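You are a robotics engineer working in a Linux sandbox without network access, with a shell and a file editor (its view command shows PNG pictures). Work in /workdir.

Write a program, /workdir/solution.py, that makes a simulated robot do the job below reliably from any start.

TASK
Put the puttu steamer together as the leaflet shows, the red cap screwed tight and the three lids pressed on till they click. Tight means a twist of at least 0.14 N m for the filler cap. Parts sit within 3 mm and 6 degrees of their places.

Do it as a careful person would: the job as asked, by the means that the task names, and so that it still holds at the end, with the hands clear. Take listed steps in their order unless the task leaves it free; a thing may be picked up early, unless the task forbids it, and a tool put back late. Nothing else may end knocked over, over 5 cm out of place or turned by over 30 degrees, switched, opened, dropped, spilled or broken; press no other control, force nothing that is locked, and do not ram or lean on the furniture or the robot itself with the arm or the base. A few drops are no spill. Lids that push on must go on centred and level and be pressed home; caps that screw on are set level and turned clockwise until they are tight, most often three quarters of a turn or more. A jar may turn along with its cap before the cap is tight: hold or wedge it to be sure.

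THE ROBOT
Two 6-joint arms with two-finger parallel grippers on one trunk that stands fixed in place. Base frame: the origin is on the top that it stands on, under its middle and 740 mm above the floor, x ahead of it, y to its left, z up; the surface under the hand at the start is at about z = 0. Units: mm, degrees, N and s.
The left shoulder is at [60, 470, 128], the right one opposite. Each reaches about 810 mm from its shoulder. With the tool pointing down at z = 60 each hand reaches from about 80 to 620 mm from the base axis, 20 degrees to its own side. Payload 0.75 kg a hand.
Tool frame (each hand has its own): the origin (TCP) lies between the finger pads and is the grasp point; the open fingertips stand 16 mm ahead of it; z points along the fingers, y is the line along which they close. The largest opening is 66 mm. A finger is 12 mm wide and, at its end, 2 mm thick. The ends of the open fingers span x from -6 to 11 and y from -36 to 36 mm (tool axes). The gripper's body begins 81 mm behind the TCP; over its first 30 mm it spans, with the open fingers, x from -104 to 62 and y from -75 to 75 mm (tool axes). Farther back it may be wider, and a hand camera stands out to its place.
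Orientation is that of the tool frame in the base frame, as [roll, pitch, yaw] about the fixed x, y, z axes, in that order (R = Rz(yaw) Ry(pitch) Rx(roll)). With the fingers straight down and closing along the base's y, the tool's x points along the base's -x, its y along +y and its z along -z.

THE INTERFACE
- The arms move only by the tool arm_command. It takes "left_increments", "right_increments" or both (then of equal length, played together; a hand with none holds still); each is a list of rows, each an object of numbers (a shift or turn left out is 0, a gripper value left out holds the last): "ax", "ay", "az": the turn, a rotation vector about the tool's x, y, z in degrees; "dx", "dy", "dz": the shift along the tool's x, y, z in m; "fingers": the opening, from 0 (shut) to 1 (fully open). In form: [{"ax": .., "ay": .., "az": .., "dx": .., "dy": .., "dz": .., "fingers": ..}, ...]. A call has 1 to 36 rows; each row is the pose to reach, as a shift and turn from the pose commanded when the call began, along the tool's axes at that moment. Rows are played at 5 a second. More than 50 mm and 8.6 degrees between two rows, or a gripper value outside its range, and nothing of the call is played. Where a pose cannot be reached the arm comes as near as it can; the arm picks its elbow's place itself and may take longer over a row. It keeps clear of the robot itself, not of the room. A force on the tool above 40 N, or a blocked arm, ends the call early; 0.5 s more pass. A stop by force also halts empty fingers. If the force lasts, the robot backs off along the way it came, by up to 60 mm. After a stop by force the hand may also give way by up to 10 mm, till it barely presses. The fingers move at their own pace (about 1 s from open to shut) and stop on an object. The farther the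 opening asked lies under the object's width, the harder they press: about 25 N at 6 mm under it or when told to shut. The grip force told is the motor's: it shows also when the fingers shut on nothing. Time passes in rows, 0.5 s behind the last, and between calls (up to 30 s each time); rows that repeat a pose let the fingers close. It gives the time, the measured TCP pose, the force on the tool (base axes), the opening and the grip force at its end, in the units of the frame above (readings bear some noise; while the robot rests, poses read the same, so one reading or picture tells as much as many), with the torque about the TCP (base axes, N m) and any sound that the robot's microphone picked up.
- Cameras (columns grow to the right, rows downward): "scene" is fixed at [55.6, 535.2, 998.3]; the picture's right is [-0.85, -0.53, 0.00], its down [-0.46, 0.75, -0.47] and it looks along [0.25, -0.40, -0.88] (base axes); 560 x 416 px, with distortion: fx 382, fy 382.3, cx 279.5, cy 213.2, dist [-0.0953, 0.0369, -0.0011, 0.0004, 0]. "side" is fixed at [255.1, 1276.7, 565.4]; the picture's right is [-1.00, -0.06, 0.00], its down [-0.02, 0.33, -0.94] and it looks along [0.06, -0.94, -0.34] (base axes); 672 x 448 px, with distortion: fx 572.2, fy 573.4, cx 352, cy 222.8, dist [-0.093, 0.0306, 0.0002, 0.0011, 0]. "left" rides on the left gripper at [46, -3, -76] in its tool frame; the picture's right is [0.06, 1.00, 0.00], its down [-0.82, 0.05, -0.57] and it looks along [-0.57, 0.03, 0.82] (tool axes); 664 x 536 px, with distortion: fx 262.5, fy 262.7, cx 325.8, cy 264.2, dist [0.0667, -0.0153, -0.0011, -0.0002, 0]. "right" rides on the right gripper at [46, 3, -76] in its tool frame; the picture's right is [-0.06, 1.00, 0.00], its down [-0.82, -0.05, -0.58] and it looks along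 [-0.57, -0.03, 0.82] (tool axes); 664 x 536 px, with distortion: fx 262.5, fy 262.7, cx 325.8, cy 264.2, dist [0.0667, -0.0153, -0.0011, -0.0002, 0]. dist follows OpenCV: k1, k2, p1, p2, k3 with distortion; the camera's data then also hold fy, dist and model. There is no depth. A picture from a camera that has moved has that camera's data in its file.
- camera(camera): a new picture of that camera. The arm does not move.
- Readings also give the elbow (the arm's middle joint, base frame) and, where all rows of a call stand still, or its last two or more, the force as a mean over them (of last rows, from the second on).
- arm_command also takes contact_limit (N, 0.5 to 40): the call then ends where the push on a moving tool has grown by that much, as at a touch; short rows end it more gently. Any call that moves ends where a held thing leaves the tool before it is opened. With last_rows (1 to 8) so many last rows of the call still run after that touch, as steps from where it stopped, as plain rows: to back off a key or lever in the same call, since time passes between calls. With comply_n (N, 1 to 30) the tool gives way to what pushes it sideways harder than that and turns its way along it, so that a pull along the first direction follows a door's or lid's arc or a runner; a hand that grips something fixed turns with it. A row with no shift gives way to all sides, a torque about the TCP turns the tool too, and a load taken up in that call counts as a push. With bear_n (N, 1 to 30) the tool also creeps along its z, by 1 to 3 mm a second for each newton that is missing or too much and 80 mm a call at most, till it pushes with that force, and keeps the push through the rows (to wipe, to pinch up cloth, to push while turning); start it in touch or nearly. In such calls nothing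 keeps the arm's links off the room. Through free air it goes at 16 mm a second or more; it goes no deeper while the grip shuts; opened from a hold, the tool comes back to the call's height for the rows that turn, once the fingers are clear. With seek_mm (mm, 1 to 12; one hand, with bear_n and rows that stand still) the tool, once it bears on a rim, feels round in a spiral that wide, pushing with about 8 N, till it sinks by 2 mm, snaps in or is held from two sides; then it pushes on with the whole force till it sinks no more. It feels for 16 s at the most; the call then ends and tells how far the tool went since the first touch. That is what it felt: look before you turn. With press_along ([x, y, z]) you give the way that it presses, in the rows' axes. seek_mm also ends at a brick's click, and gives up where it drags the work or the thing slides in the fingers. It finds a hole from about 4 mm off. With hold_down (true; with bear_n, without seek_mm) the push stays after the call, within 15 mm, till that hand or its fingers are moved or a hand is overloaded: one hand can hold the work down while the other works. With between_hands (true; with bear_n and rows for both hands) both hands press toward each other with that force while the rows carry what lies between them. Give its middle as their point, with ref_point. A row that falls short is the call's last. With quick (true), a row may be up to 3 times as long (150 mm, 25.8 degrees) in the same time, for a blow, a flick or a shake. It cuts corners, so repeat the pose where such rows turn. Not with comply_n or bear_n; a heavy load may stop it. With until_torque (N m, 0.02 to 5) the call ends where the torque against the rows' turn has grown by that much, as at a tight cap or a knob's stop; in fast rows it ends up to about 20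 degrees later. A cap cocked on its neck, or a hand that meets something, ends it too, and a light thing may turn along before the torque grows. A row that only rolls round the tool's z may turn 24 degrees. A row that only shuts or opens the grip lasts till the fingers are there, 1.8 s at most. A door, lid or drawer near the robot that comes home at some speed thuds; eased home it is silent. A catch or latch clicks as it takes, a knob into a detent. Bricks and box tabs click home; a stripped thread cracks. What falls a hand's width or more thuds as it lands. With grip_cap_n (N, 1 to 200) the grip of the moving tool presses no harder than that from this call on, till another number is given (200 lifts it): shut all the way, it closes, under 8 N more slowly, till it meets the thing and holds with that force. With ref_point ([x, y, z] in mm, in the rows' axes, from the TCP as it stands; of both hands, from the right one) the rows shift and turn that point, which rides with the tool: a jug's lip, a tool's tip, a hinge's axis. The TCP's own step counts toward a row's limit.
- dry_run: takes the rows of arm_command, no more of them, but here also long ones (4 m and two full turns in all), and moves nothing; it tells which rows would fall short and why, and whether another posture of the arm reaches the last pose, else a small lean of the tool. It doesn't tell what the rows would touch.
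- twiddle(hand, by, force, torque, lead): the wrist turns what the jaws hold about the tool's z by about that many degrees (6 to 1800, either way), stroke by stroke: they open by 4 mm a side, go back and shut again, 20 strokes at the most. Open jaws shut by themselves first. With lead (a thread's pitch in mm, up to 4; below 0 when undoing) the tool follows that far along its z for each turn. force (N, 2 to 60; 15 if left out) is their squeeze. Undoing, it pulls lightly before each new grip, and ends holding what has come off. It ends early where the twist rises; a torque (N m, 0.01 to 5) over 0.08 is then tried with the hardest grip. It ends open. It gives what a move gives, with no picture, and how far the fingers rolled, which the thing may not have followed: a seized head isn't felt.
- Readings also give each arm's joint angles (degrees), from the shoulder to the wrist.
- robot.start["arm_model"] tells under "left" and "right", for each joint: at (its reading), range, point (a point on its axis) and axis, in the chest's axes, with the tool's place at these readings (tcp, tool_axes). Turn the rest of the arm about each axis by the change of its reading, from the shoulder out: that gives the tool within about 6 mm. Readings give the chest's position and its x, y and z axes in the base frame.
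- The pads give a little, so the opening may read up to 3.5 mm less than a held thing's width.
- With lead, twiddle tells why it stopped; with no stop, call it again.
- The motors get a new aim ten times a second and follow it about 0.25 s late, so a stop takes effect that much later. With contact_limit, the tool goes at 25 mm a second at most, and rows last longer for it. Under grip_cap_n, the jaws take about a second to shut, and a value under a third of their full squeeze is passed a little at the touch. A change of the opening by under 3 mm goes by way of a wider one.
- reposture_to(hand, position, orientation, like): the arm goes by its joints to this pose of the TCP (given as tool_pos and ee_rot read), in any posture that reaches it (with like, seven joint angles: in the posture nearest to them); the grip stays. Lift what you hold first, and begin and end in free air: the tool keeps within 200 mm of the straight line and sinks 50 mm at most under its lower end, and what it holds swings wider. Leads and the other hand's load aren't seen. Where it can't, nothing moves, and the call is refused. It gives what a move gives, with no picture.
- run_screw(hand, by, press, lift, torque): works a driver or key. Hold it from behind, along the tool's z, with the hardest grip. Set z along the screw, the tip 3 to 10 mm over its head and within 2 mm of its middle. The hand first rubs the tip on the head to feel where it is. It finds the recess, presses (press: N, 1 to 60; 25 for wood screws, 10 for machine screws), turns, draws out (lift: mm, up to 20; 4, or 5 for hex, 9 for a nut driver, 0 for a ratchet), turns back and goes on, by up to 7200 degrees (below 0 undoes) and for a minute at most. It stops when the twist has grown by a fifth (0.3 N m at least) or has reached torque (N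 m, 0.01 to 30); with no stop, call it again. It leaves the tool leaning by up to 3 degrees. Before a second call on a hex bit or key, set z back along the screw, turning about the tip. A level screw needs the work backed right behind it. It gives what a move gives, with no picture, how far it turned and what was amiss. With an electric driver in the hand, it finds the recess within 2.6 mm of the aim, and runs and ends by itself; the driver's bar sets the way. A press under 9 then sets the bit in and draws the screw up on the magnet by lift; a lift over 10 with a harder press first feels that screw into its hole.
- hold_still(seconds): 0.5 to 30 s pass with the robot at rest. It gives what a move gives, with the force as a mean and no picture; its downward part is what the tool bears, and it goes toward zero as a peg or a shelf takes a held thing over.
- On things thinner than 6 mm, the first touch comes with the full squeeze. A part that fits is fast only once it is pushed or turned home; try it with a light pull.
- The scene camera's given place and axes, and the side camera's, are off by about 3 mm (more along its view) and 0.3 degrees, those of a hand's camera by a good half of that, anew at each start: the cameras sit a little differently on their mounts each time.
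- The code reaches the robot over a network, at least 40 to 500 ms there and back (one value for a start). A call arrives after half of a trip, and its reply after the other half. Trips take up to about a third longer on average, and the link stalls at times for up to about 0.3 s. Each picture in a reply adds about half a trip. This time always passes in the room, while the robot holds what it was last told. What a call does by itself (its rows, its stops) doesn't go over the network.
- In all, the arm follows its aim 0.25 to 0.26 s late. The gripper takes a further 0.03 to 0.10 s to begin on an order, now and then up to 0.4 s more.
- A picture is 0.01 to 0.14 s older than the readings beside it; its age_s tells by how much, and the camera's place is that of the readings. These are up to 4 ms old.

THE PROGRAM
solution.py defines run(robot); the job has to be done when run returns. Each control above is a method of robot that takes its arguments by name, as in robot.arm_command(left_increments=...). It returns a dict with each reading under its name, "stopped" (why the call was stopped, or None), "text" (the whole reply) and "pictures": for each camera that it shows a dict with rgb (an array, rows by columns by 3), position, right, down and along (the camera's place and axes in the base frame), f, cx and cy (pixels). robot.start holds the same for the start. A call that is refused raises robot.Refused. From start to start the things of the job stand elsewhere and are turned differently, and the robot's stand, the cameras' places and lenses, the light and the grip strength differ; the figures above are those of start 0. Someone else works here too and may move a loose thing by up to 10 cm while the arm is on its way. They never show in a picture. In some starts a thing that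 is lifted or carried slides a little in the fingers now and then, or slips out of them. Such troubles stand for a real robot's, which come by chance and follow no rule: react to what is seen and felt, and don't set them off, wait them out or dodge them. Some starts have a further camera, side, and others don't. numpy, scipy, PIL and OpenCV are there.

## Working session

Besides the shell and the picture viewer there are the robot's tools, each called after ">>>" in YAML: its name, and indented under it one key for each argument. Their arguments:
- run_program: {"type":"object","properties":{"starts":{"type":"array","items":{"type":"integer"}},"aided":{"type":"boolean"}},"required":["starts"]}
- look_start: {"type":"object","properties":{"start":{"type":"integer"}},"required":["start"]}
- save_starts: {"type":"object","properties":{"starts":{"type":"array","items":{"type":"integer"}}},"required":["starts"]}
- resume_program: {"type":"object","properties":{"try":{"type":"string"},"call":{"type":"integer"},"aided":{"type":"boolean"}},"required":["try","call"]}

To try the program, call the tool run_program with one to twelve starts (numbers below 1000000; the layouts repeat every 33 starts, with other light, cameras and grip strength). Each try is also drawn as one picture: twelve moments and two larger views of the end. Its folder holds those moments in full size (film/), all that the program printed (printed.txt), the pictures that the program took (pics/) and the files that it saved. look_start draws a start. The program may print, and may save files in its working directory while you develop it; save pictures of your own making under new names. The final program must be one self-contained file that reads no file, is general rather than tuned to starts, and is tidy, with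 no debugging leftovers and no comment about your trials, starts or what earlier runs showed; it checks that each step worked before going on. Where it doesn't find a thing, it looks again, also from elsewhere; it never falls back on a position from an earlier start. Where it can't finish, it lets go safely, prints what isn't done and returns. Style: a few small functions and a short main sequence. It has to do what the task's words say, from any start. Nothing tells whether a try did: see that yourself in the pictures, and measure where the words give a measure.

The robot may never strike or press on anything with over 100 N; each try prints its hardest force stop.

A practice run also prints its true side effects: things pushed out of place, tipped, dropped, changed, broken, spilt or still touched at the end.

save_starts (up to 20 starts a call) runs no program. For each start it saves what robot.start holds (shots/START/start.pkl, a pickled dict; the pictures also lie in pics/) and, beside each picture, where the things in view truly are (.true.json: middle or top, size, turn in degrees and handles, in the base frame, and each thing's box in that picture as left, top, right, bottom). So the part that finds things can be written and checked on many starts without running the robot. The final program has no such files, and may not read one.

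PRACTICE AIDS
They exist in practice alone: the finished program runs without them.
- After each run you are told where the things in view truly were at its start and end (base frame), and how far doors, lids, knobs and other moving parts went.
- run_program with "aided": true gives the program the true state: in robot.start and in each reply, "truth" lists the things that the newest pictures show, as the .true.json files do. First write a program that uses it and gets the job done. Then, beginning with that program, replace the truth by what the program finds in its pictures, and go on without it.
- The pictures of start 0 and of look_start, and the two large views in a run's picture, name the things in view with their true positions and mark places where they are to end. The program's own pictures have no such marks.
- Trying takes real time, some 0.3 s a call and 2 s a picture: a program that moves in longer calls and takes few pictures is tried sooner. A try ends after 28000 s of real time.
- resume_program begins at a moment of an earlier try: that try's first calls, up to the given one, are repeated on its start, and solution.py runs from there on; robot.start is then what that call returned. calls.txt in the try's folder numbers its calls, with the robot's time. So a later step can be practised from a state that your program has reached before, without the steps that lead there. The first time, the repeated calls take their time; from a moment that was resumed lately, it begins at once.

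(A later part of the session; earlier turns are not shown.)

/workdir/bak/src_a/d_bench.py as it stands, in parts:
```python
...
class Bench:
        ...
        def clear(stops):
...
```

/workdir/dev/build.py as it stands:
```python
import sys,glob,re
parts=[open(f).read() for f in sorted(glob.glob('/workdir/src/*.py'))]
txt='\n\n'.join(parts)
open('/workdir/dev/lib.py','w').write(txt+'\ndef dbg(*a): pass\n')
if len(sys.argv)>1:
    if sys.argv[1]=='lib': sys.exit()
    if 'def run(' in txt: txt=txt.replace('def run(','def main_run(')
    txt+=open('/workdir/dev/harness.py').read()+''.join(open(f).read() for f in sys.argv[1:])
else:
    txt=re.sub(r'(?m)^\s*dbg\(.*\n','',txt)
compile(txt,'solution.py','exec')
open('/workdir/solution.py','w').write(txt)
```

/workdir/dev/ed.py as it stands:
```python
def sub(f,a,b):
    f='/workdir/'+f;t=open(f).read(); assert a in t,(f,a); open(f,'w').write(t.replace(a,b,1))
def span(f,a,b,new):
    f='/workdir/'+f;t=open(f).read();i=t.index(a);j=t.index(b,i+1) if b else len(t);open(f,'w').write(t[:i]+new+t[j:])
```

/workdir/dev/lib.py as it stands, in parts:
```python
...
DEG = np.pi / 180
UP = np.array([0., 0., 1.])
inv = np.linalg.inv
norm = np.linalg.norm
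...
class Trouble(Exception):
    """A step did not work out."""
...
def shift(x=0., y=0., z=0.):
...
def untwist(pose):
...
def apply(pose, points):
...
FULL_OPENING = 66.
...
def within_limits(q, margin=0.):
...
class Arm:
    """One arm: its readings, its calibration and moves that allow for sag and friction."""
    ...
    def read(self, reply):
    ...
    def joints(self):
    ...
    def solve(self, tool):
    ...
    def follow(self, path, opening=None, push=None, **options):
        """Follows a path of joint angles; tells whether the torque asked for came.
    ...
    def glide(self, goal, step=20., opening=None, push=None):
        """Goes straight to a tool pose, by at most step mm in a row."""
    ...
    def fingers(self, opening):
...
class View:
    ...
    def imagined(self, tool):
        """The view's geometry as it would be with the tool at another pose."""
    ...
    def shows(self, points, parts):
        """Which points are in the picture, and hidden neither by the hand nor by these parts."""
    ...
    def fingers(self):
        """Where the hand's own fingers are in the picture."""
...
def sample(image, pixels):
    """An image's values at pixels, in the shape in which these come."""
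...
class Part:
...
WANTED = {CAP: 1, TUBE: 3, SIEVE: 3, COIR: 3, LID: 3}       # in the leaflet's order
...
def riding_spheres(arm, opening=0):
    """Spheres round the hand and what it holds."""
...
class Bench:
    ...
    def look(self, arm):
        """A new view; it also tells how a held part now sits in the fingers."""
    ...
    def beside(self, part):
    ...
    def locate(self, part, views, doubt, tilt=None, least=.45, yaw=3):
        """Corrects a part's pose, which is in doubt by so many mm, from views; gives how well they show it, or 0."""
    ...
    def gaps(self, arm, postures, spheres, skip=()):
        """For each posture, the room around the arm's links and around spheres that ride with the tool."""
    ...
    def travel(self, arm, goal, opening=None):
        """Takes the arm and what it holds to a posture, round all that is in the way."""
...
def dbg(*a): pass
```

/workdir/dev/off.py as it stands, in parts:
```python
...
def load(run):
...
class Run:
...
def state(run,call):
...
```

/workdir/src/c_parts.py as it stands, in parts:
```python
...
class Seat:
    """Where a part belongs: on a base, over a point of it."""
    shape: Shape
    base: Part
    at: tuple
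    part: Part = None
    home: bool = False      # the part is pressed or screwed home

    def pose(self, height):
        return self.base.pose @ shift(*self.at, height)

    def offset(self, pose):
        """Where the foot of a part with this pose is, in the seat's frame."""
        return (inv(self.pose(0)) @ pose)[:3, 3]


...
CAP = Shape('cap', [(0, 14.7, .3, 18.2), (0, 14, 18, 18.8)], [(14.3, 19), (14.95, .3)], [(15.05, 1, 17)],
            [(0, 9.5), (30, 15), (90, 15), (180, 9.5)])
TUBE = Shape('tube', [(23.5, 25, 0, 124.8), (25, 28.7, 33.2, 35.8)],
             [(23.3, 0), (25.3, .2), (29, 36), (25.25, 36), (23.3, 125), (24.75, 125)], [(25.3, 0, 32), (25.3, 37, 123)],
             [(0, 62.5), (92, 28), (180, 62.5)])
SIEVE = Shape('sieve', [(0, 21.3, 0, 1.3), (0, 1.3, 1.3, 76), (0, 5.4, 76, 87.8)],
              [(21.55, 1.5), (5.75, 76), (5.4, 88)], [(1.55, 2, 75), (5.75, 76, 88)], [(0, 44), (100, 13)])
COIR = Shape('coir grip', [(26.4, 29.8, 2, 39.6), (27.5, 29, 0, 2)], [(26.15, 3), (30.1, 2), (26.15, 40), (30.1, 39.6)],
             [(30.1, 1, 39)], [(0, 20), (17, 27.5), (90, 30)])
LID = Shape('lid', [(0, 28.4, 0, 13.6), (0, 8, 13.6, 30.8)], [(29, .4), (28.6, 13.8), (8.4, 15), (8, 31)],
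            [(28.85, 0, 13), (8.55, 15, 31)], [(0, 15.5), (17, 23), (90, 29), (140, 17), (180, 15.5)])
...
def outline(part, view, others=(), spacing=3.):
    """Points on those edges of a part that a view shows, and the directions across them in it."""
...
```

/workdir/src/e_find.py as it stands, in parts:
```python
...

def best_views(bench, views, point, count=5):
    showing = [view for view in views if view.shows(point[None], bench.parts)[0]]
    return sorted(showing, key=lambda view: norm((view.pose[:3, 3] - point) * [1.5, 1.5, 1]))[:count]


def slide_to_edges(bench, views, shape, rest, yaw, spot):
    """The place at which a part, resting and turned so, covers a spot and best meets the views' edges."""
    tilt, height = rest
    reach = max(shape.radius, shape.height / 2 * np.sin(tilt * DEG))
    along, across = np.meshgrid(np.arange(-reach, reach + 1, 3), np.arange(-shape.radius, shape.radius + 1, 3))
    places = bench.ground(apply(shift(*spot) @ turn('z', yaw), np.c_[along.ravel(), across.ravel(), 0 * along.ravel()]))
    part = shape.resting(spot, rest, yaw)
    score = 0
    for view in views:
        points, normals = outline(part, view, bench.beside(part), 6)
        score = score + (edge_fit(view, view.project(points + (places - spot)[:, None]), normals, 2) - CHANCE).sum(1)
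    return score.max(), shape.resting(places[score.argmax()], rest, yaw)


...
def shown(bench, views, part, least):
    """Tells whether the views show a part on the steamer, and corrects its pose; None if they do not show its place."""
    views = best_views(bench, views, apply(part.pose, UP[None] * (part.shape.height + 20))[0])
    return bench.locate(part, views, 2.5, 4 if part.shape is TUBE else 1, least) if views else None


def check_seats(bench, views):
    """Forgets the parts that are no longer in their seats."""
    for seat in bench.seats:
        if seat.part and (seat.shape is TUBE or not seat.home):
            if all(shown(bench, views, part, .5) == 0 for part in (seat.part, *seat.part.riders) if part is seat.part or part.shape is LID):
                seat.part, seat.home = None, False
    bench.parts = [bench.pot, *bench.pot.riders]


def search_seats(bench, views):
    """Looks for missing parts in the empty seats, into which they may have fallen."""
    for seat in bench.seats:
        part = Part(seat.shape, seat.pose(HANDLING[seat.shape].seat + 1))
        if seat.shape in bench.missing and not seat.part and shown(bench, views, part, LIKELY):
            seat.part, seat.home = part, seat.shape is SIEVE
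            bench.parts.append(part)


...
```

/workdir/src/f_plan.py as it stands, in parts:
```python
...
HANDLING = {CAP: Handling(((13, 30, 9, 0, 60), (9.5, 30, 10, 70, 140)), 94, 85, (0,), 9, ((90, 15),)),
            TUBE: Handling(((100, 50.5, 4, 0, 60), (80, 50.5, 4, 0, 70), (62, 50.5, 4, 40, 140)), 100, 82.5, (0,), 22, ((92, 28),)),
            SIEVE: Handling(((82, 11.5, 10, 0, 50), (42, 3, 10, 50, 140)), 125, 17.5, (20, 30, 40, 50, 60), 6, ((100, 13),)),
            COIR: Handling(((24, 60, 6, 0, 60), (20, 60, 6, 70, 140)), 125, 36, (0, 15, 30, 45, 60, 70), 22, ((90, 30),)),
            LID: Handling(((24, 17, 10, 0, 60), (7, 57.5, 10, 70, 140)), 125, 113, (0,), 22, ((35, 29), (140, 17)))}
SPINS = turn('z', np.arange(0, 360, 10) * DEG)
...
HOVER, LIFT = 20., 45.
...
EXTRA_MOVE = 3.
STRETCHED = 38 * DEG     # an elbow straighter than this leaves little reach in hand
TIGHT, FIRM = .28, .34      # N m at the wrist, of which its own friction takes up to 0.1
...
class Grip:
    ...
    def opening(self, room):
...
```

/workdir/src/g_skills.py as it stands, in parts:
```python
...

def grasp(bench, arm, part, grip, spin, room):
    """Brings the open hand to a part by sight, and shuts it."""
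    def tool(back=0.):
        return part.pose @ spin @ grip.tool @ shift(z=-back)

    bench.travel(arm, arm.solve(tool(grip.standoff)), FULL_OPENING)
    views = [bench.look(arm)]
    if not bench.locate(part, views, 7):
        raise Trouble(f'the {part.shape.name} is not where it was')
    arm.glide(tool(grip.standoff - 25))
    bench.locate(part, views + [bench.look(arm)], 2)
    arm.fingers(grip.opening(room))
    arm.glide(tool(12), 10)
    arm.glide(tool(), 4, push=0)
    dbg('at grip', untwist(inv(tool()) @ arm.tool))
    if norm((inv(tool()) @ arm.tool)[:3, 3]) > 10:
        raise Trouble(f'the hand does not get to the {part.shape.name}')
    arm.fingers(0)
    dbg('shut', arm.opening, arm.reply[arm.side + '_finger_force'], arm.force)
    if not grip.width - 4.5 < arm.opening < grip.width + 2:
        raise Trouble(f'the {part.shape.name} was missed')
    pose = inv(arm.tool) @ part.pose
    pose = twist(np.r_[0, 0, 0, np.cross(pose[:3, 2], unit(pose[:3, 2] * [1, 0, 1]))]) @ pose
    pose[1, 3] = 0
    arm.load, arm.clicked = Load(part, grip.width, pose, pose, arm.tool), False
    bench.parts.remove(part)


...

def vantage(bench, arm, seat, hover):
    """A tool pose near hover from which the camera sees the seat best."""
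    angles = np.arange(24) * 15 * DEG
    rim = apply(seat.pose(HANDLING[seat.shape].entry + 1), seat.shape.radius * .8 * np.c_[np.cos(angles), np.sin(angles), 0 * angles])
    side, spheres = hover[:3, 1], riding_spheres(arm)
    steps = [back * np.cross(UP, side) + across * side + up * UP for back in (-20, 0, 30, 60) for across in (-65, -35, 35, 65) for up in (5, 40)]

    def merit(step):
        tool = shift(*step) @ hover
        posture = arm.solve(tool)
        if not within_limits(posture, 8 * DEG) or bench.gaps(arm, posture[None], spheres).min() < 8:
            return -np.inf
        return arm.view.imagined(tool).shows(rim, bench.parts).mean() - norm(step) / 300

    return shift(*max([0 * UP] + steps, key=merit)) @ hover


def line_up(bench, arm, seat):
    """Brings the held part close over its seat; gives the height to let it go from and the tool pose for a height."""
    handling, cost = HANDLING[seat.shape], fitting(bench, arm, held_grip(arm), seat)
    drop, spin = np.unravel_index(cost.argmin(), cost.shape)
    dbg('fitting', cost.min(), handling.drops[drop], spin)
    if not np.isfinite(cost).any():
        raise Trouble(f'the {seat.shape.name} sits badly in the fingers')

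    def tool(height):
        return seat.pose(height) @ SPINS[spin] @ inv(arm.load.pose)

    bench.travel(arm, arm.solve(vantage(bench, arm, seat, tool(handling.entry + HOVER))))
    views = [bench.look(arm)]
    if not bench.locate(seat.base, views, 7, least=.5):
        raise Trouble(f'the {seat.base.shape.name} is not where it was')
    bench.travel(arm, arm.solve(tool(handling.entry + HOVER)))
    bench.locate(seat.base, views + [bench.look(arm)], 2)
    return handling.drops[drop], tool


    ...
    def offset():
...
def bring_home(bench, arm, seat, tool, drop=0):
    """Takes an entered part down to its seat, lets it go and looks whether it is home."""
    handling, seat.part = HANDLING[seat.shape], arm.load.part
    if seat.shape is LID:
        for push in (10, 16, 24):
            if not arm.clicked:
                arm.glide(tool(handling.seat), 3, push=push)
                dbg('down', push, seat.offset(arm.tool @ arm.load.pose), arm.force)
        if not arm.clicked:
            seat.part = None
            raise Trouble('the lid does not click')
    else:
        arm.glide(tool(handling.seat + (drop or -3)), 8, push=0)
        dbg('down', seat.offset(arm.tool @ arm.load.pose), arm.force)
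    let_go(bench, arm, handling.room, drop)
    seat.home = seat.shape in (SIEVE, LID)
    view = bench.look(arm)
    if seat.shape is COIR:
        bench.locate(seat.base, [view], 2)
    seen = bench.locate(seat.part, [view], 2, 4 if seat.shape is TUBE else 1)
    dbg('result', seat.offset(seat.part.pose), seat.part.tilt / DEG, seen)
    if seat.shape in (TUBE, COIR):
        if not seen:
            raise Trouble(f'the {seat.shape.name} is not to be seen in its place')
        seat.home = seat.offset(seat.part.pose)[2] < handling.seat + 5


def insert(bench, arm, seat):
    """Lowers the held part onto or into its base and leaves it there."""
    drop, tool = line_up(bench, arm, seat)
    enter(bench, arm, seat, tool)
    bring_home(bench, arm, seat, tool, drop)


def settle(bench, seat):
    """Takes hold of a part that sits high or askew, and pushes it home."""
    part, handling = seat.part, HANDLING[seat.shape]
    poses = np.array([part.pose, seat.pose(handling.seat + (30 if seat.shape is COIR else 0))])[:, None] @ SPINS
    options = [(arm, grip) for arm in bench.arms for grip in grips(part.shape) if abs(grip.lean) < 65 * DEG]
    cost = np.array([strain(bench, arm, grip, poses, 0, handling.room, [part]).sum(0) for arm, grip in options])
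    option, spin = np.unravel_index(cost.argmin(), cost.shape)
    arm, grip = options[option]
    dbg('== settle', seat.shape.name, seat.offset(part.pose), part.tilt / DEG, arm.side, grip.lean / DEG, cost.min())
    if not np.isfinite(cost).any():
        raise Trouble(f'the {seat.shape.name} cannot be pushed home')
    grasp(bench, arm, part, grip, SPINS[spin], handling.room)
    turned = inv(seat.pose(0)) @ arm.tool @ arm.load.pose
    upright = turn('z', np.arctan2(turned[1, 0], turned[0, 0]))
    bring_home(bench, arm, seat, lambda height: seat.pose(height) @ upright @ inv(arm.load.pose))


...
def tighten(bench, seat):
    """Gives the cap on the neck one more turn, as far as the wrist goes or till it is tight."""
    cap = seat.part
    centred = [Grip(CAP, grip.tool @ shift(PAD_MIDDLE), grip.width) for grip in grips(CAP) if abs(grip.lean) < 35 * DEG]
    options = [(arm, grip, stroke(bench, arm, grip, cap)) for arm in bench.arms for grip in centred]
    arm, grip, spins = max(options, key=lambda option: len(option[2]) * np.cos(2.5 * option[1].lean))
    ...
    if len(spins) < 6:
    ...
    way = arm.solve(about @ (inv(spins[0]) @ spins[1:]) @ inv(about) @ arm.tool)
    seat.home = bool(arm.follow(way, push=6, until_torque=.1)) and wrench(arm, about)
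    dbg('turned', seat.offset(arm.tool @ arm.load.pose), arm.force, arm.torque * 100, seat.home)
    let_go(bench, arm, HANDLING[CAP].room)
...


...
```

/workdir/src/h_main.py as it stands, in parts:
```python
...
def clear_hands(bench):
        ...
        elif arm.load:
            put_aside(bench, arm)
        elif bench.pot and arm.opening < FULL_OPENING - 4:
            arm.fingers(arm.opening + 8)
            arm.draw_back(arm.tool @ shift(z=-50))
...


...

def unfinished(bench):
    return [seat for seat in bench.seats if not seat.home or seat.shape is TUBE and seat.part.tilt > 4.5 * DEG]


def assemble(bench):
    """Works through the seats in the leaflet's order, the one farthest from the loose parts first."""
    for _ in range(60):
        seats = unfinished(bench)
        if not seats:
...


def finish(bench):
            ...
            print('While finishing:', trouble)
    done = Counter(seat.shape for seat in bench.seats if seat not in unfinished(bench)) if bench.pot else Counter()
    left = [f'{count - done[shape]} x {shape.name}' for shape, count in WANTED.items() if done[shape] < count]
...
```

```bash
cd /workdir && python3 - <<'E'
import sys;sys.path.insert(0,'dev')
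from ed import *
# grasp
span('src/g_skills.py',"    views = [bench.look(arm)]\n    if not bench.locate(part, views, 7):","    arm.fingers(0)\n",'''    views = [bench.look(arm)]
    score = bench.locate(guide or part, views, 7)
    if score:
        arm.glide(tool(grip.standoff - 25))
    if not score or not bench.locate(guide or part, views + [bench.look(arm)], 2, least=.68 * score):
        raise Trouble(f'the {part.shape.name} is not where it was')
    arm.fingers(grip.opening(room))
    for _ in range(3):
        if abs((inv(tool()) @ arm.tool)[1, 3]) > 1:
            arm.glide(tool(grip.standoff - 25), 4)
    dbg('lined', untwist(inv(tool()) @ arm.tool))
    for back, step, push in ((12, 7, None), (0, 4, 0)):
        arm.glide(tool(back), step, push=push)
        dbg('at grip', untwist(inv(tool(back)) @ arm.tool))
        if norm((inv(tool(back)) @ arm.tool)[:3, 3]) > 9:
            raise Trouble(f'the hand does not get to the {part.shape.name}')
''')
sub('src/g_skills.py','''def grasp(bench, arm, part, grip, spin, room):
    """Brings the open hand to a part by sight, and shuts it."""''','''def grasp(bench, arm, part, grip, spin, room, guide=None):
    """Brings the open hand to a part by its sight, or by that of a guide on which it rides, and shuts it."""''')
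sub('src/g_skills.py',"    grasp(bench, arm, part, grip, SPINS[spin], handling.room)","    grasp(bench, arm, part, grip, SPINS[spin], handling.room, seat.base if seat.shape is COIR else None)")
# vantage
span('src/g_skills.py','def vantage','def line_up','''def look_at(bench, arm, near, pose, radius):
    """Takes a view from that tool pose, close to near, from which the camera sees most of a circle."""
    angles = np.arange(24) * 15 * DEG
    circle = apply(pose, radius * np.c_[np.cos(angles), np.sin(angles), 0 * angles])
    side, spheres = near[:3, 1], riding_spheres(arm)
    steps = [back * np.cross(UP, side) + across * side + up * UP
             for back in (-20, 0, 30, 60) for across in (-65, -35, 35, 65) for up in (5, 40)]

    def merit(step):
        tool = shift(*step) @ near
        posture = arm.solve(tool)
        if not within_limits(posture, 8 * DEG) or bench.gaps(arm, posture[None], spheres).min() < 8:
            return -np.inf
        return arm.view.imagined(tool).shows(circle, bench.parts).mean() - norm(step) / 300

    bench.travel(arm, arm.solve(shift(*max([0 * UP] + steps, key=merit)) @ near))
    return bench.look(arm)


''')
sub('src/g_skills.py','''    bench.travel(arm, arm.solve(vantage(bench, arm, seat, tool(handling.entry + HOVER))))
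    views = [bench.look(arm)]
''','''    views = [look_at(bench, arm, tool(handling.entry + HOVER), seat.pose(handling.entry + 1), .8 * seat.shape.radius)]
''')
span('src/g_skills.py',"    seat.home = seat.shape in (SIEVE, LID)\n","def insert",'''    seat.fast = seat.shape is LID
    if seat.shape is COIR:
        view = look_at(bench, arm, arm.tool, seat.part.pose @ shift(z=COIR.height + 1), COIR.radius + 1)
        bench.locate(seat.base, [view], 2)
    else:
        view = bench.look(arm)
    seen = bench.locate(seat.part, [view], 2, 4 if seat.shape is TUBE else 1)
    dbg('result', seat.offset(seat.part.pose), seat.part.tilt / DEG, seen)
    if seat.shape in (TUBE, COIR) and not seen:
        raise Trouble(f'the {seat.shape.name} is not to be seen in its place')


''')
sub('src/g_skills.py',"seat.home = bool(arm.follow(way","seat.fast = bool(arm.follow(way")
sub('src/g_skills.py',"arm.torque * 100, seat.home)","arm.torque * 100, seat.fast)")
sub('src/c_parts.py',"    home: bool = False      # the part is pressed or screwed home\n",'''    fast: bool = False      # the part has clicked on or is screwed tight

    @property
    def home(self):
        if not self.part or self.shape in (CAP, LID):
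            return self.fast
        low = self.offset(self.part.pose)[2] < HANDLING[self.shape].seat + 5
        return self.shape is SIEVE or low and (self.shape is COIR or self.part.tilt < 4.5 * DEG)
''')
span('src/e_find.py','def best_views','def slide_to_edges','''def nearest(views, point, count=5):
    return sorted(views, key=lambda view: norm((view.pose[:3, 3] - point) * [1.5, 1.5, 1]))[:count]


def best_views(bench, views, point, count=5):
    return nearest([view for view in views if view.shows(point[None], bench.parts)[0]], point, count)


''')
sub('src/e_find.py',"    views = best_views(bench, views, apply(part.pose, UP[None] * (part.shape.height + 20))[0])\n",
"    views = nearest([view for view in views if len(outline(part, view, bench.beside(part))[0]) > 15], part.middle)\n")
sub('src/e_find.py',"        if seat.part and (seat.shape is TUBE or not seat.home):","        if seat.part and seat.shape is not SIEVE and not seat.fast:")
sub('src/e_find.py',"                seat.part, seat.home = None, False\n","                seat.part = None\n")
sub('src/e_find.py',"            seat.part, seat.home = part, seat.shape is SIEVE\n","            seat.part = part\n")
sub('src/h_main.py','''def unfinished(bench):
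    return [seat for seat in bench.seats if not seat.home or seat.shape is TUBE and seat.part.tilt > 4.5 * DEG]


''','')
sub('src/h_main.py',"seats = unfinished(bench)","seats = [seat for seat in bench.seats if not seat.home]")
sub('src/h_main.py',"if seat not in unfinished(bench))","if seat.home)")
sub('src/h_main.py',"        elif bench.pot and arm.opening < FULL_OPENING - 4:\n","        elif bench.pot and (arm.opening < FULL_OPENING - 4 or bench.gaps(arm, arm.joints[None], riding_spheres(arm)).min() < 8):\n")
sub('src/f_plan.py',"STRETCHED = 38 * DEG ","STRETCHED = 44 * DEG ")
E
grep -n 'home\|vantage' src/*.py | cut -c1-140; python3 dev/build.py lib; cat dev/t_all.py; cat dev/t_find.py | head -30
```

```text
src/c_parts.py:59:    def home(self):
src/g_skills.py:194:def bring_home(bench, arm, seat, tool, drop=0):
src/g_skills.py:195:    """Takes an entered part down to its seat, lets it go and looks whether it is home."""
src/g_skills.py:225:    bring_home(bench, arm, seat, tool, drop)
src/g_skills.py:229:    """Takes hold of a part that sits high or askew, and pushes it home."""
src/g_skills.py:238:        raise Trouble(f'the {seat.shape.name} cannot be pushed home')
src/g_skills.py:242:    bring_home(bench, arm, seat, lambda height: seat.pose(height) @ upright @ inv(arm.load.pose))
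src/h_main.py:35:        dbg('== stock', [shape.name for shape in bench.missing], [(seat.shape.name, seat.home) for seat in bench.seats if s
src/h_main.py:43:        seats = [seat for seat in bench.seats if not seat.home]
src/h_main.py:62:    done = Counter(seat.shape for seat in bench.seats if seat.home) if bench.pot else Counter()
from sv import *
# plans for all layouts from true places (pot + loose parts), with the room of one survey
import json
b,V,P=survey('012_start14');b.far=735.;b.right=-600.;b.left=720
def truth(s):
    T={}
    for f in glob.glob(f'/workdir/shots/{s}/pics/*.true.json'):
        d=json.load(open(f));d=d if isinstance(d,list) else d.get('things',d)
        for t in d: T[(t['name'],tuple(t['centre']))]=t
    return list(T.values())
for s in map(int,sys.argv[1].split(',')) if len(sys.argv)>1 else range(33):
    T=truth(s);bs=[t for t in T if 'board' in t['name']];lf=[t for t in T if 'leaflet' in t['name']]
    if len(bs)==2: b.boards=np.array([[*t['centre'][:2],0,0] for t in bs])
    if lf: b.leaflet=(lf[0]['centre'][0]-85,lf[0]['centre'][1],200)
    parts=[]
    for t in T:
        if t['name'] in KIND:
            sh=KIND[t['name']];c=np.array(t['centre'],float)
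            if t['tilt']>45:
                d=min([(norm(c[:2]-q[:2]),k) for k,q in enumerate(b.boards)])[1]
                yaw=t['yaw']*DEG+np.pi/2
                ax=np.array([np.cos(yaw),np.sin(yaw)])
                if ax@(b.boards[d][:2]-c[:2])>0: yaw+=np.pi
                p=sh.resting(c*[1,1,0],(t['tilt'],c[2]),yaw)
            else: p=Part(sh,shift(*c)@turn('z',t['yaw']*DEG)@shift(z=-sh.height/2))
            parts.append(p)
    b.parts=parts;b.pot=[p for p in parts if p.shape is POT][0];out=[]
    for p in parts:
        if p.shape is POT: continue
        opts=[(a,g) for a in b.arms for g in grips(p.shape) if abs(g.lean)<p.tilt+75*DEG]
        c=min(taking(b,a,g,p,p.pose).min() for a,g in opts)
        if c>2.2: out.append('%s%s t%.0f %.1f'%(p.shape.name[:4],p.middle[:2].round(),p.tilt/DEG,c))
    print(s,len(parts),out,flush=True)
from sv import *
def fmt(x):
    if isinstance(x,Part): return '%s@%s t%.0f'%(x.shape.name,x.middle.round(),x.tilt/DEG)
    if isinstance(x,np.ndarray): return str(x.round())
    if isinstance(x,float): return '%.2f'%x
    return str(x)
LOG=[]
lib.dbg=lambda *a: LOG.append(a) if a[0]!='locate' else None
runs=RUNS[int(sys.argv[1][1])::2] if sys.argv[1][0]=='h' else [r for r in RUNS if r.split('start')[1] in sys.argv[1].split(',')]
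for run in runs:
    b,V,P=survey(run);LOG.clear();t=time.time();find_parts(b,V);t=time.time()-t
    bad=[];err=[];left=list(b.parts)
    for p in P:
        q=min([q for q in left if q.shape is p.shape],key=lambda q:norm(q.middle-p.middle),default=None)
        if q is None or norm(q.middle-p.middle)>15: bad.append('MISS '+fmt(p)+'/%d'%p.t['tilt']);continue
        left.remove(q);e=norm(q.middle-p.middle);err.append(e)
        dy=(np.arctan2(q.pose[1,0],q.pose[0,0])/DEG-p.t['yaw']+60)%120-60 if p.shape is POT else 0
        if e>5 or abs(q.tilt/DEG-p.t['tilt'])>6 or abs(dy)>4: bad.append('OFF '+fmt(q)+' true '+fmt(p)+'/%d dy%.0f'%(p.t['tilt'],dy))
    print(run,'%.0fs'%t,'spots',sum(a[0]=='spot' for a in LOG),'err %.1f'%np.median(err),'low',sorted([round(float(a[-1]),2) for a in LOG if a[0]=='spot' and a[-2] in b.parts])[:3],'hi',max([round(float(a[-1]),2) for a in LOG if a[0]=='spot' and a[-2] not in b.parts]+[0]),bad,['FALSE '+fmt(q) for q in left],flush=True)
    if len(sys.argv)>2:
        for a in LOG: print('  ',*map(fmt,a))
```

```bash
cd /workdir && python3 - <<'E'
import sys;sys.path.insert(0,'dev')
from ed import *
sub('src/e_find.py',"        if seat.part and seat.shape is not SIEVE and not seat.fast:","        if seat.part and (seat.shape is TUBE or not seat.home):")
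sub('src/g_skills.py',"    if seat.shape in (TUBE, COIR) and not seen:\n","    if seat.shape in (TUBE, COIR) and not seen:\n        seat.part = None\n")
E
python3 dev/build.py lib; cd dev; cat > t3.py <<'E'
# t3.py run : for each TROUBLE state + following survey, scores of all seats (filled or not)
from off import *
import glob,re
lib.dbg=lambda *a:None
for run in sys.argv[1:]:
    r=Run(run);L=open(r.dir+'/dbg.txt').read().split('\n')
    T=[int(l.split()[0]) for l in L if '== TROUBLE' in l][:4];S=[int(l.split()[0]) for l in L if '== stock' in l]
    for t in T:
        b=state(r.dir.split('/')[-1],t);s=min(x for x in S if x>t)
        for st in b.seats: st.fast=st.__dict__.pop('home',False) and st.shape in(CAP,LID)
        V=[r.view(c) for c in r.files if t<c<=s][-20:]
        b.locate(b.pot,best_views(b,V,b.pot.middle+190*UP,6),7)
        out=[]
        for st in b.seats:
            p=st.part or Part(st.shape,st.pose(HANDLING[st.shape].seat+1))
            sc=shown(b,V,p,0);out.append('%s%s%s'%(st.shape.name[:2],'+' if st.part else '-','None' if sc is None else '%.2f'%sc))
        print(run,t,' '.join(out),flush=True);r.cache.clear()
E
python3 t3.py 016_start47 016_start57 016_start30 016_start35 016_start37 2>&1 | cut -c1-200 | tail -20
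```

```text
016_start47 383 ca+0.92 tu+0.72 tu+0.76 tu+0.70 si+0.74 si+0.81 si+0.87 co+0.84 co-0.39 co-0.41 li-0.40 li-0.35 li-0.37
016_start47 458 ca+0.89 tu+0.73 tu+0.72 tu+0.71 si+0.70 si+0.71 si+0.74 co+0.85 co+0.73 co-0.40 li-0.39 li-0.36 li-0.37
016_start47 507 ca+0.92 tu+0.72 tu+0.73 tu+0.70 si+0.71 si+0.72 si+0.75 co+0.83 co+0.77 co-0.42 li-0.42 li-0.38 li-0.37
016_start47 556 ca+0.90 tu+0.75 tu+0.71 tu+0.72 si+0.71 si+0.82 si+0.78 co+0.82 co+0.85 co-0.40 li-0.42 li-0.41 li-0.32
016_start57 353 ca+0.88 tu+0.67 tu+0.72 tu+0.62 si-0.41 si+0.79 si+0.77 co-0.41 co-0.39 co-0.45 li-0.43 li-0.37 li-0.34
016_start57 466 ca+0.87 tu+0.62 tu+0.67 tu+0.68 si+0.71 si+0.77 si+0.71 co-0.38 co-0.40 co-0.46 li-0.38 li-0.35 li-0.35
016_start57 526 ca+0.91 tu+0.65 tu+0.66 tu+0.68 si+0.76 si+0.70 si+0.60 co-0.35 co-0.42 co-0.42 li-0.39 li-0.39 li-0.35
016_start57 657 ca+0.93 tu+0.68 tu+0.72 tu+0.66 si+0.77 si+0.76 si+0.78 co+0.74 co+0.69 co+0.74 li-0.43 li-0.41 li-0.42
016_start30 384 ca+0.91 tu+0.67 tu+0.68 tu+0.63 si+0.76 si+0.71 si+0.72 co-0.34 co+0.78 co-0.37 li-0.38 li-0.36 li-0.35
016_start35 527 ca+0.86 tu+0.64 tu+0.69 tu+0.73 si+0.76 si+0.70 si+None co+0.83 co+0.79 co+0.80 li-0.37 li-0.35 li+0.71
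016_start37 258 ca+0.94 tu+0.76 tu+0.76 tu+0.72 si-0.36 si-0.44 si+0.80 co-0.45 co-0.35 co-0.41 li-0.35 li-0.32 li-0.36
```

```bash
cd /workdir && cat > dev/drop.py <<'E'

# ---- dev only: lets parts fall on purpose, to exercise the recovery
import random as _rnd
_R=_rnd.Random();_plan={};_follow=Arm.follow;_pick=pick;_due=[None]
def pick(bench,arm,part,grip):
    if not _plan:
        _R.seed(int(abs(bench.arms[0].errors[0])*1e9))
        for s in _R.sample(DROP_KINDS,DROPS): _plan[s]=_R.randrange(WANTED[s])
    _due[0]=None
    if part.shape in _plan:
        _plan[part.shape]-=1
        if _plan[part.shape]==-1: _due[0]=_R.choice([1,1,1,2,2,3])
    _pick(bench,arm,part,grip)
def _f(s,path,opening=None,push=None,**o):
    if s.load and _due[0] is not None and push is None and not o:
        _due[0]-=1
        if _due[0]<0:
            _due[0]=None;k=max(1,int(len(path)*_R.random()));_follow(s,path[:k])
            dbg('== DROP',Part(s.load.part.shape,s.tool@s.load.pose));w=s.load.width
            s.fingers(w+7);s.fingers(0)
            return _follow(s,path[k:]) if k<len(path) else None
    return _follow(s,path,opening,push,**o)
Arm.follow=_f
DROP_KINDS,DROPS=[CAP,TUBE,SIEVE,COIR,LID],3
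E
cat >> dev/harness.py <<'E'
_TR=[];_dbg2=dbg
class _Stop(BaseException): pass
def dbg(*a):
    _dbg2(*a)
    if isinstance(a[0],str) and a[0].startswith('== TROUBLE'):
        _TR.append(a[1])
        if len(_TR)>=4 and len(set(_TR[-4:]))==1: raise _Stop()
E
python3 dev/build.py dev/drop.py && cp -r src bak/src_run017
```

```text
(no output)
```

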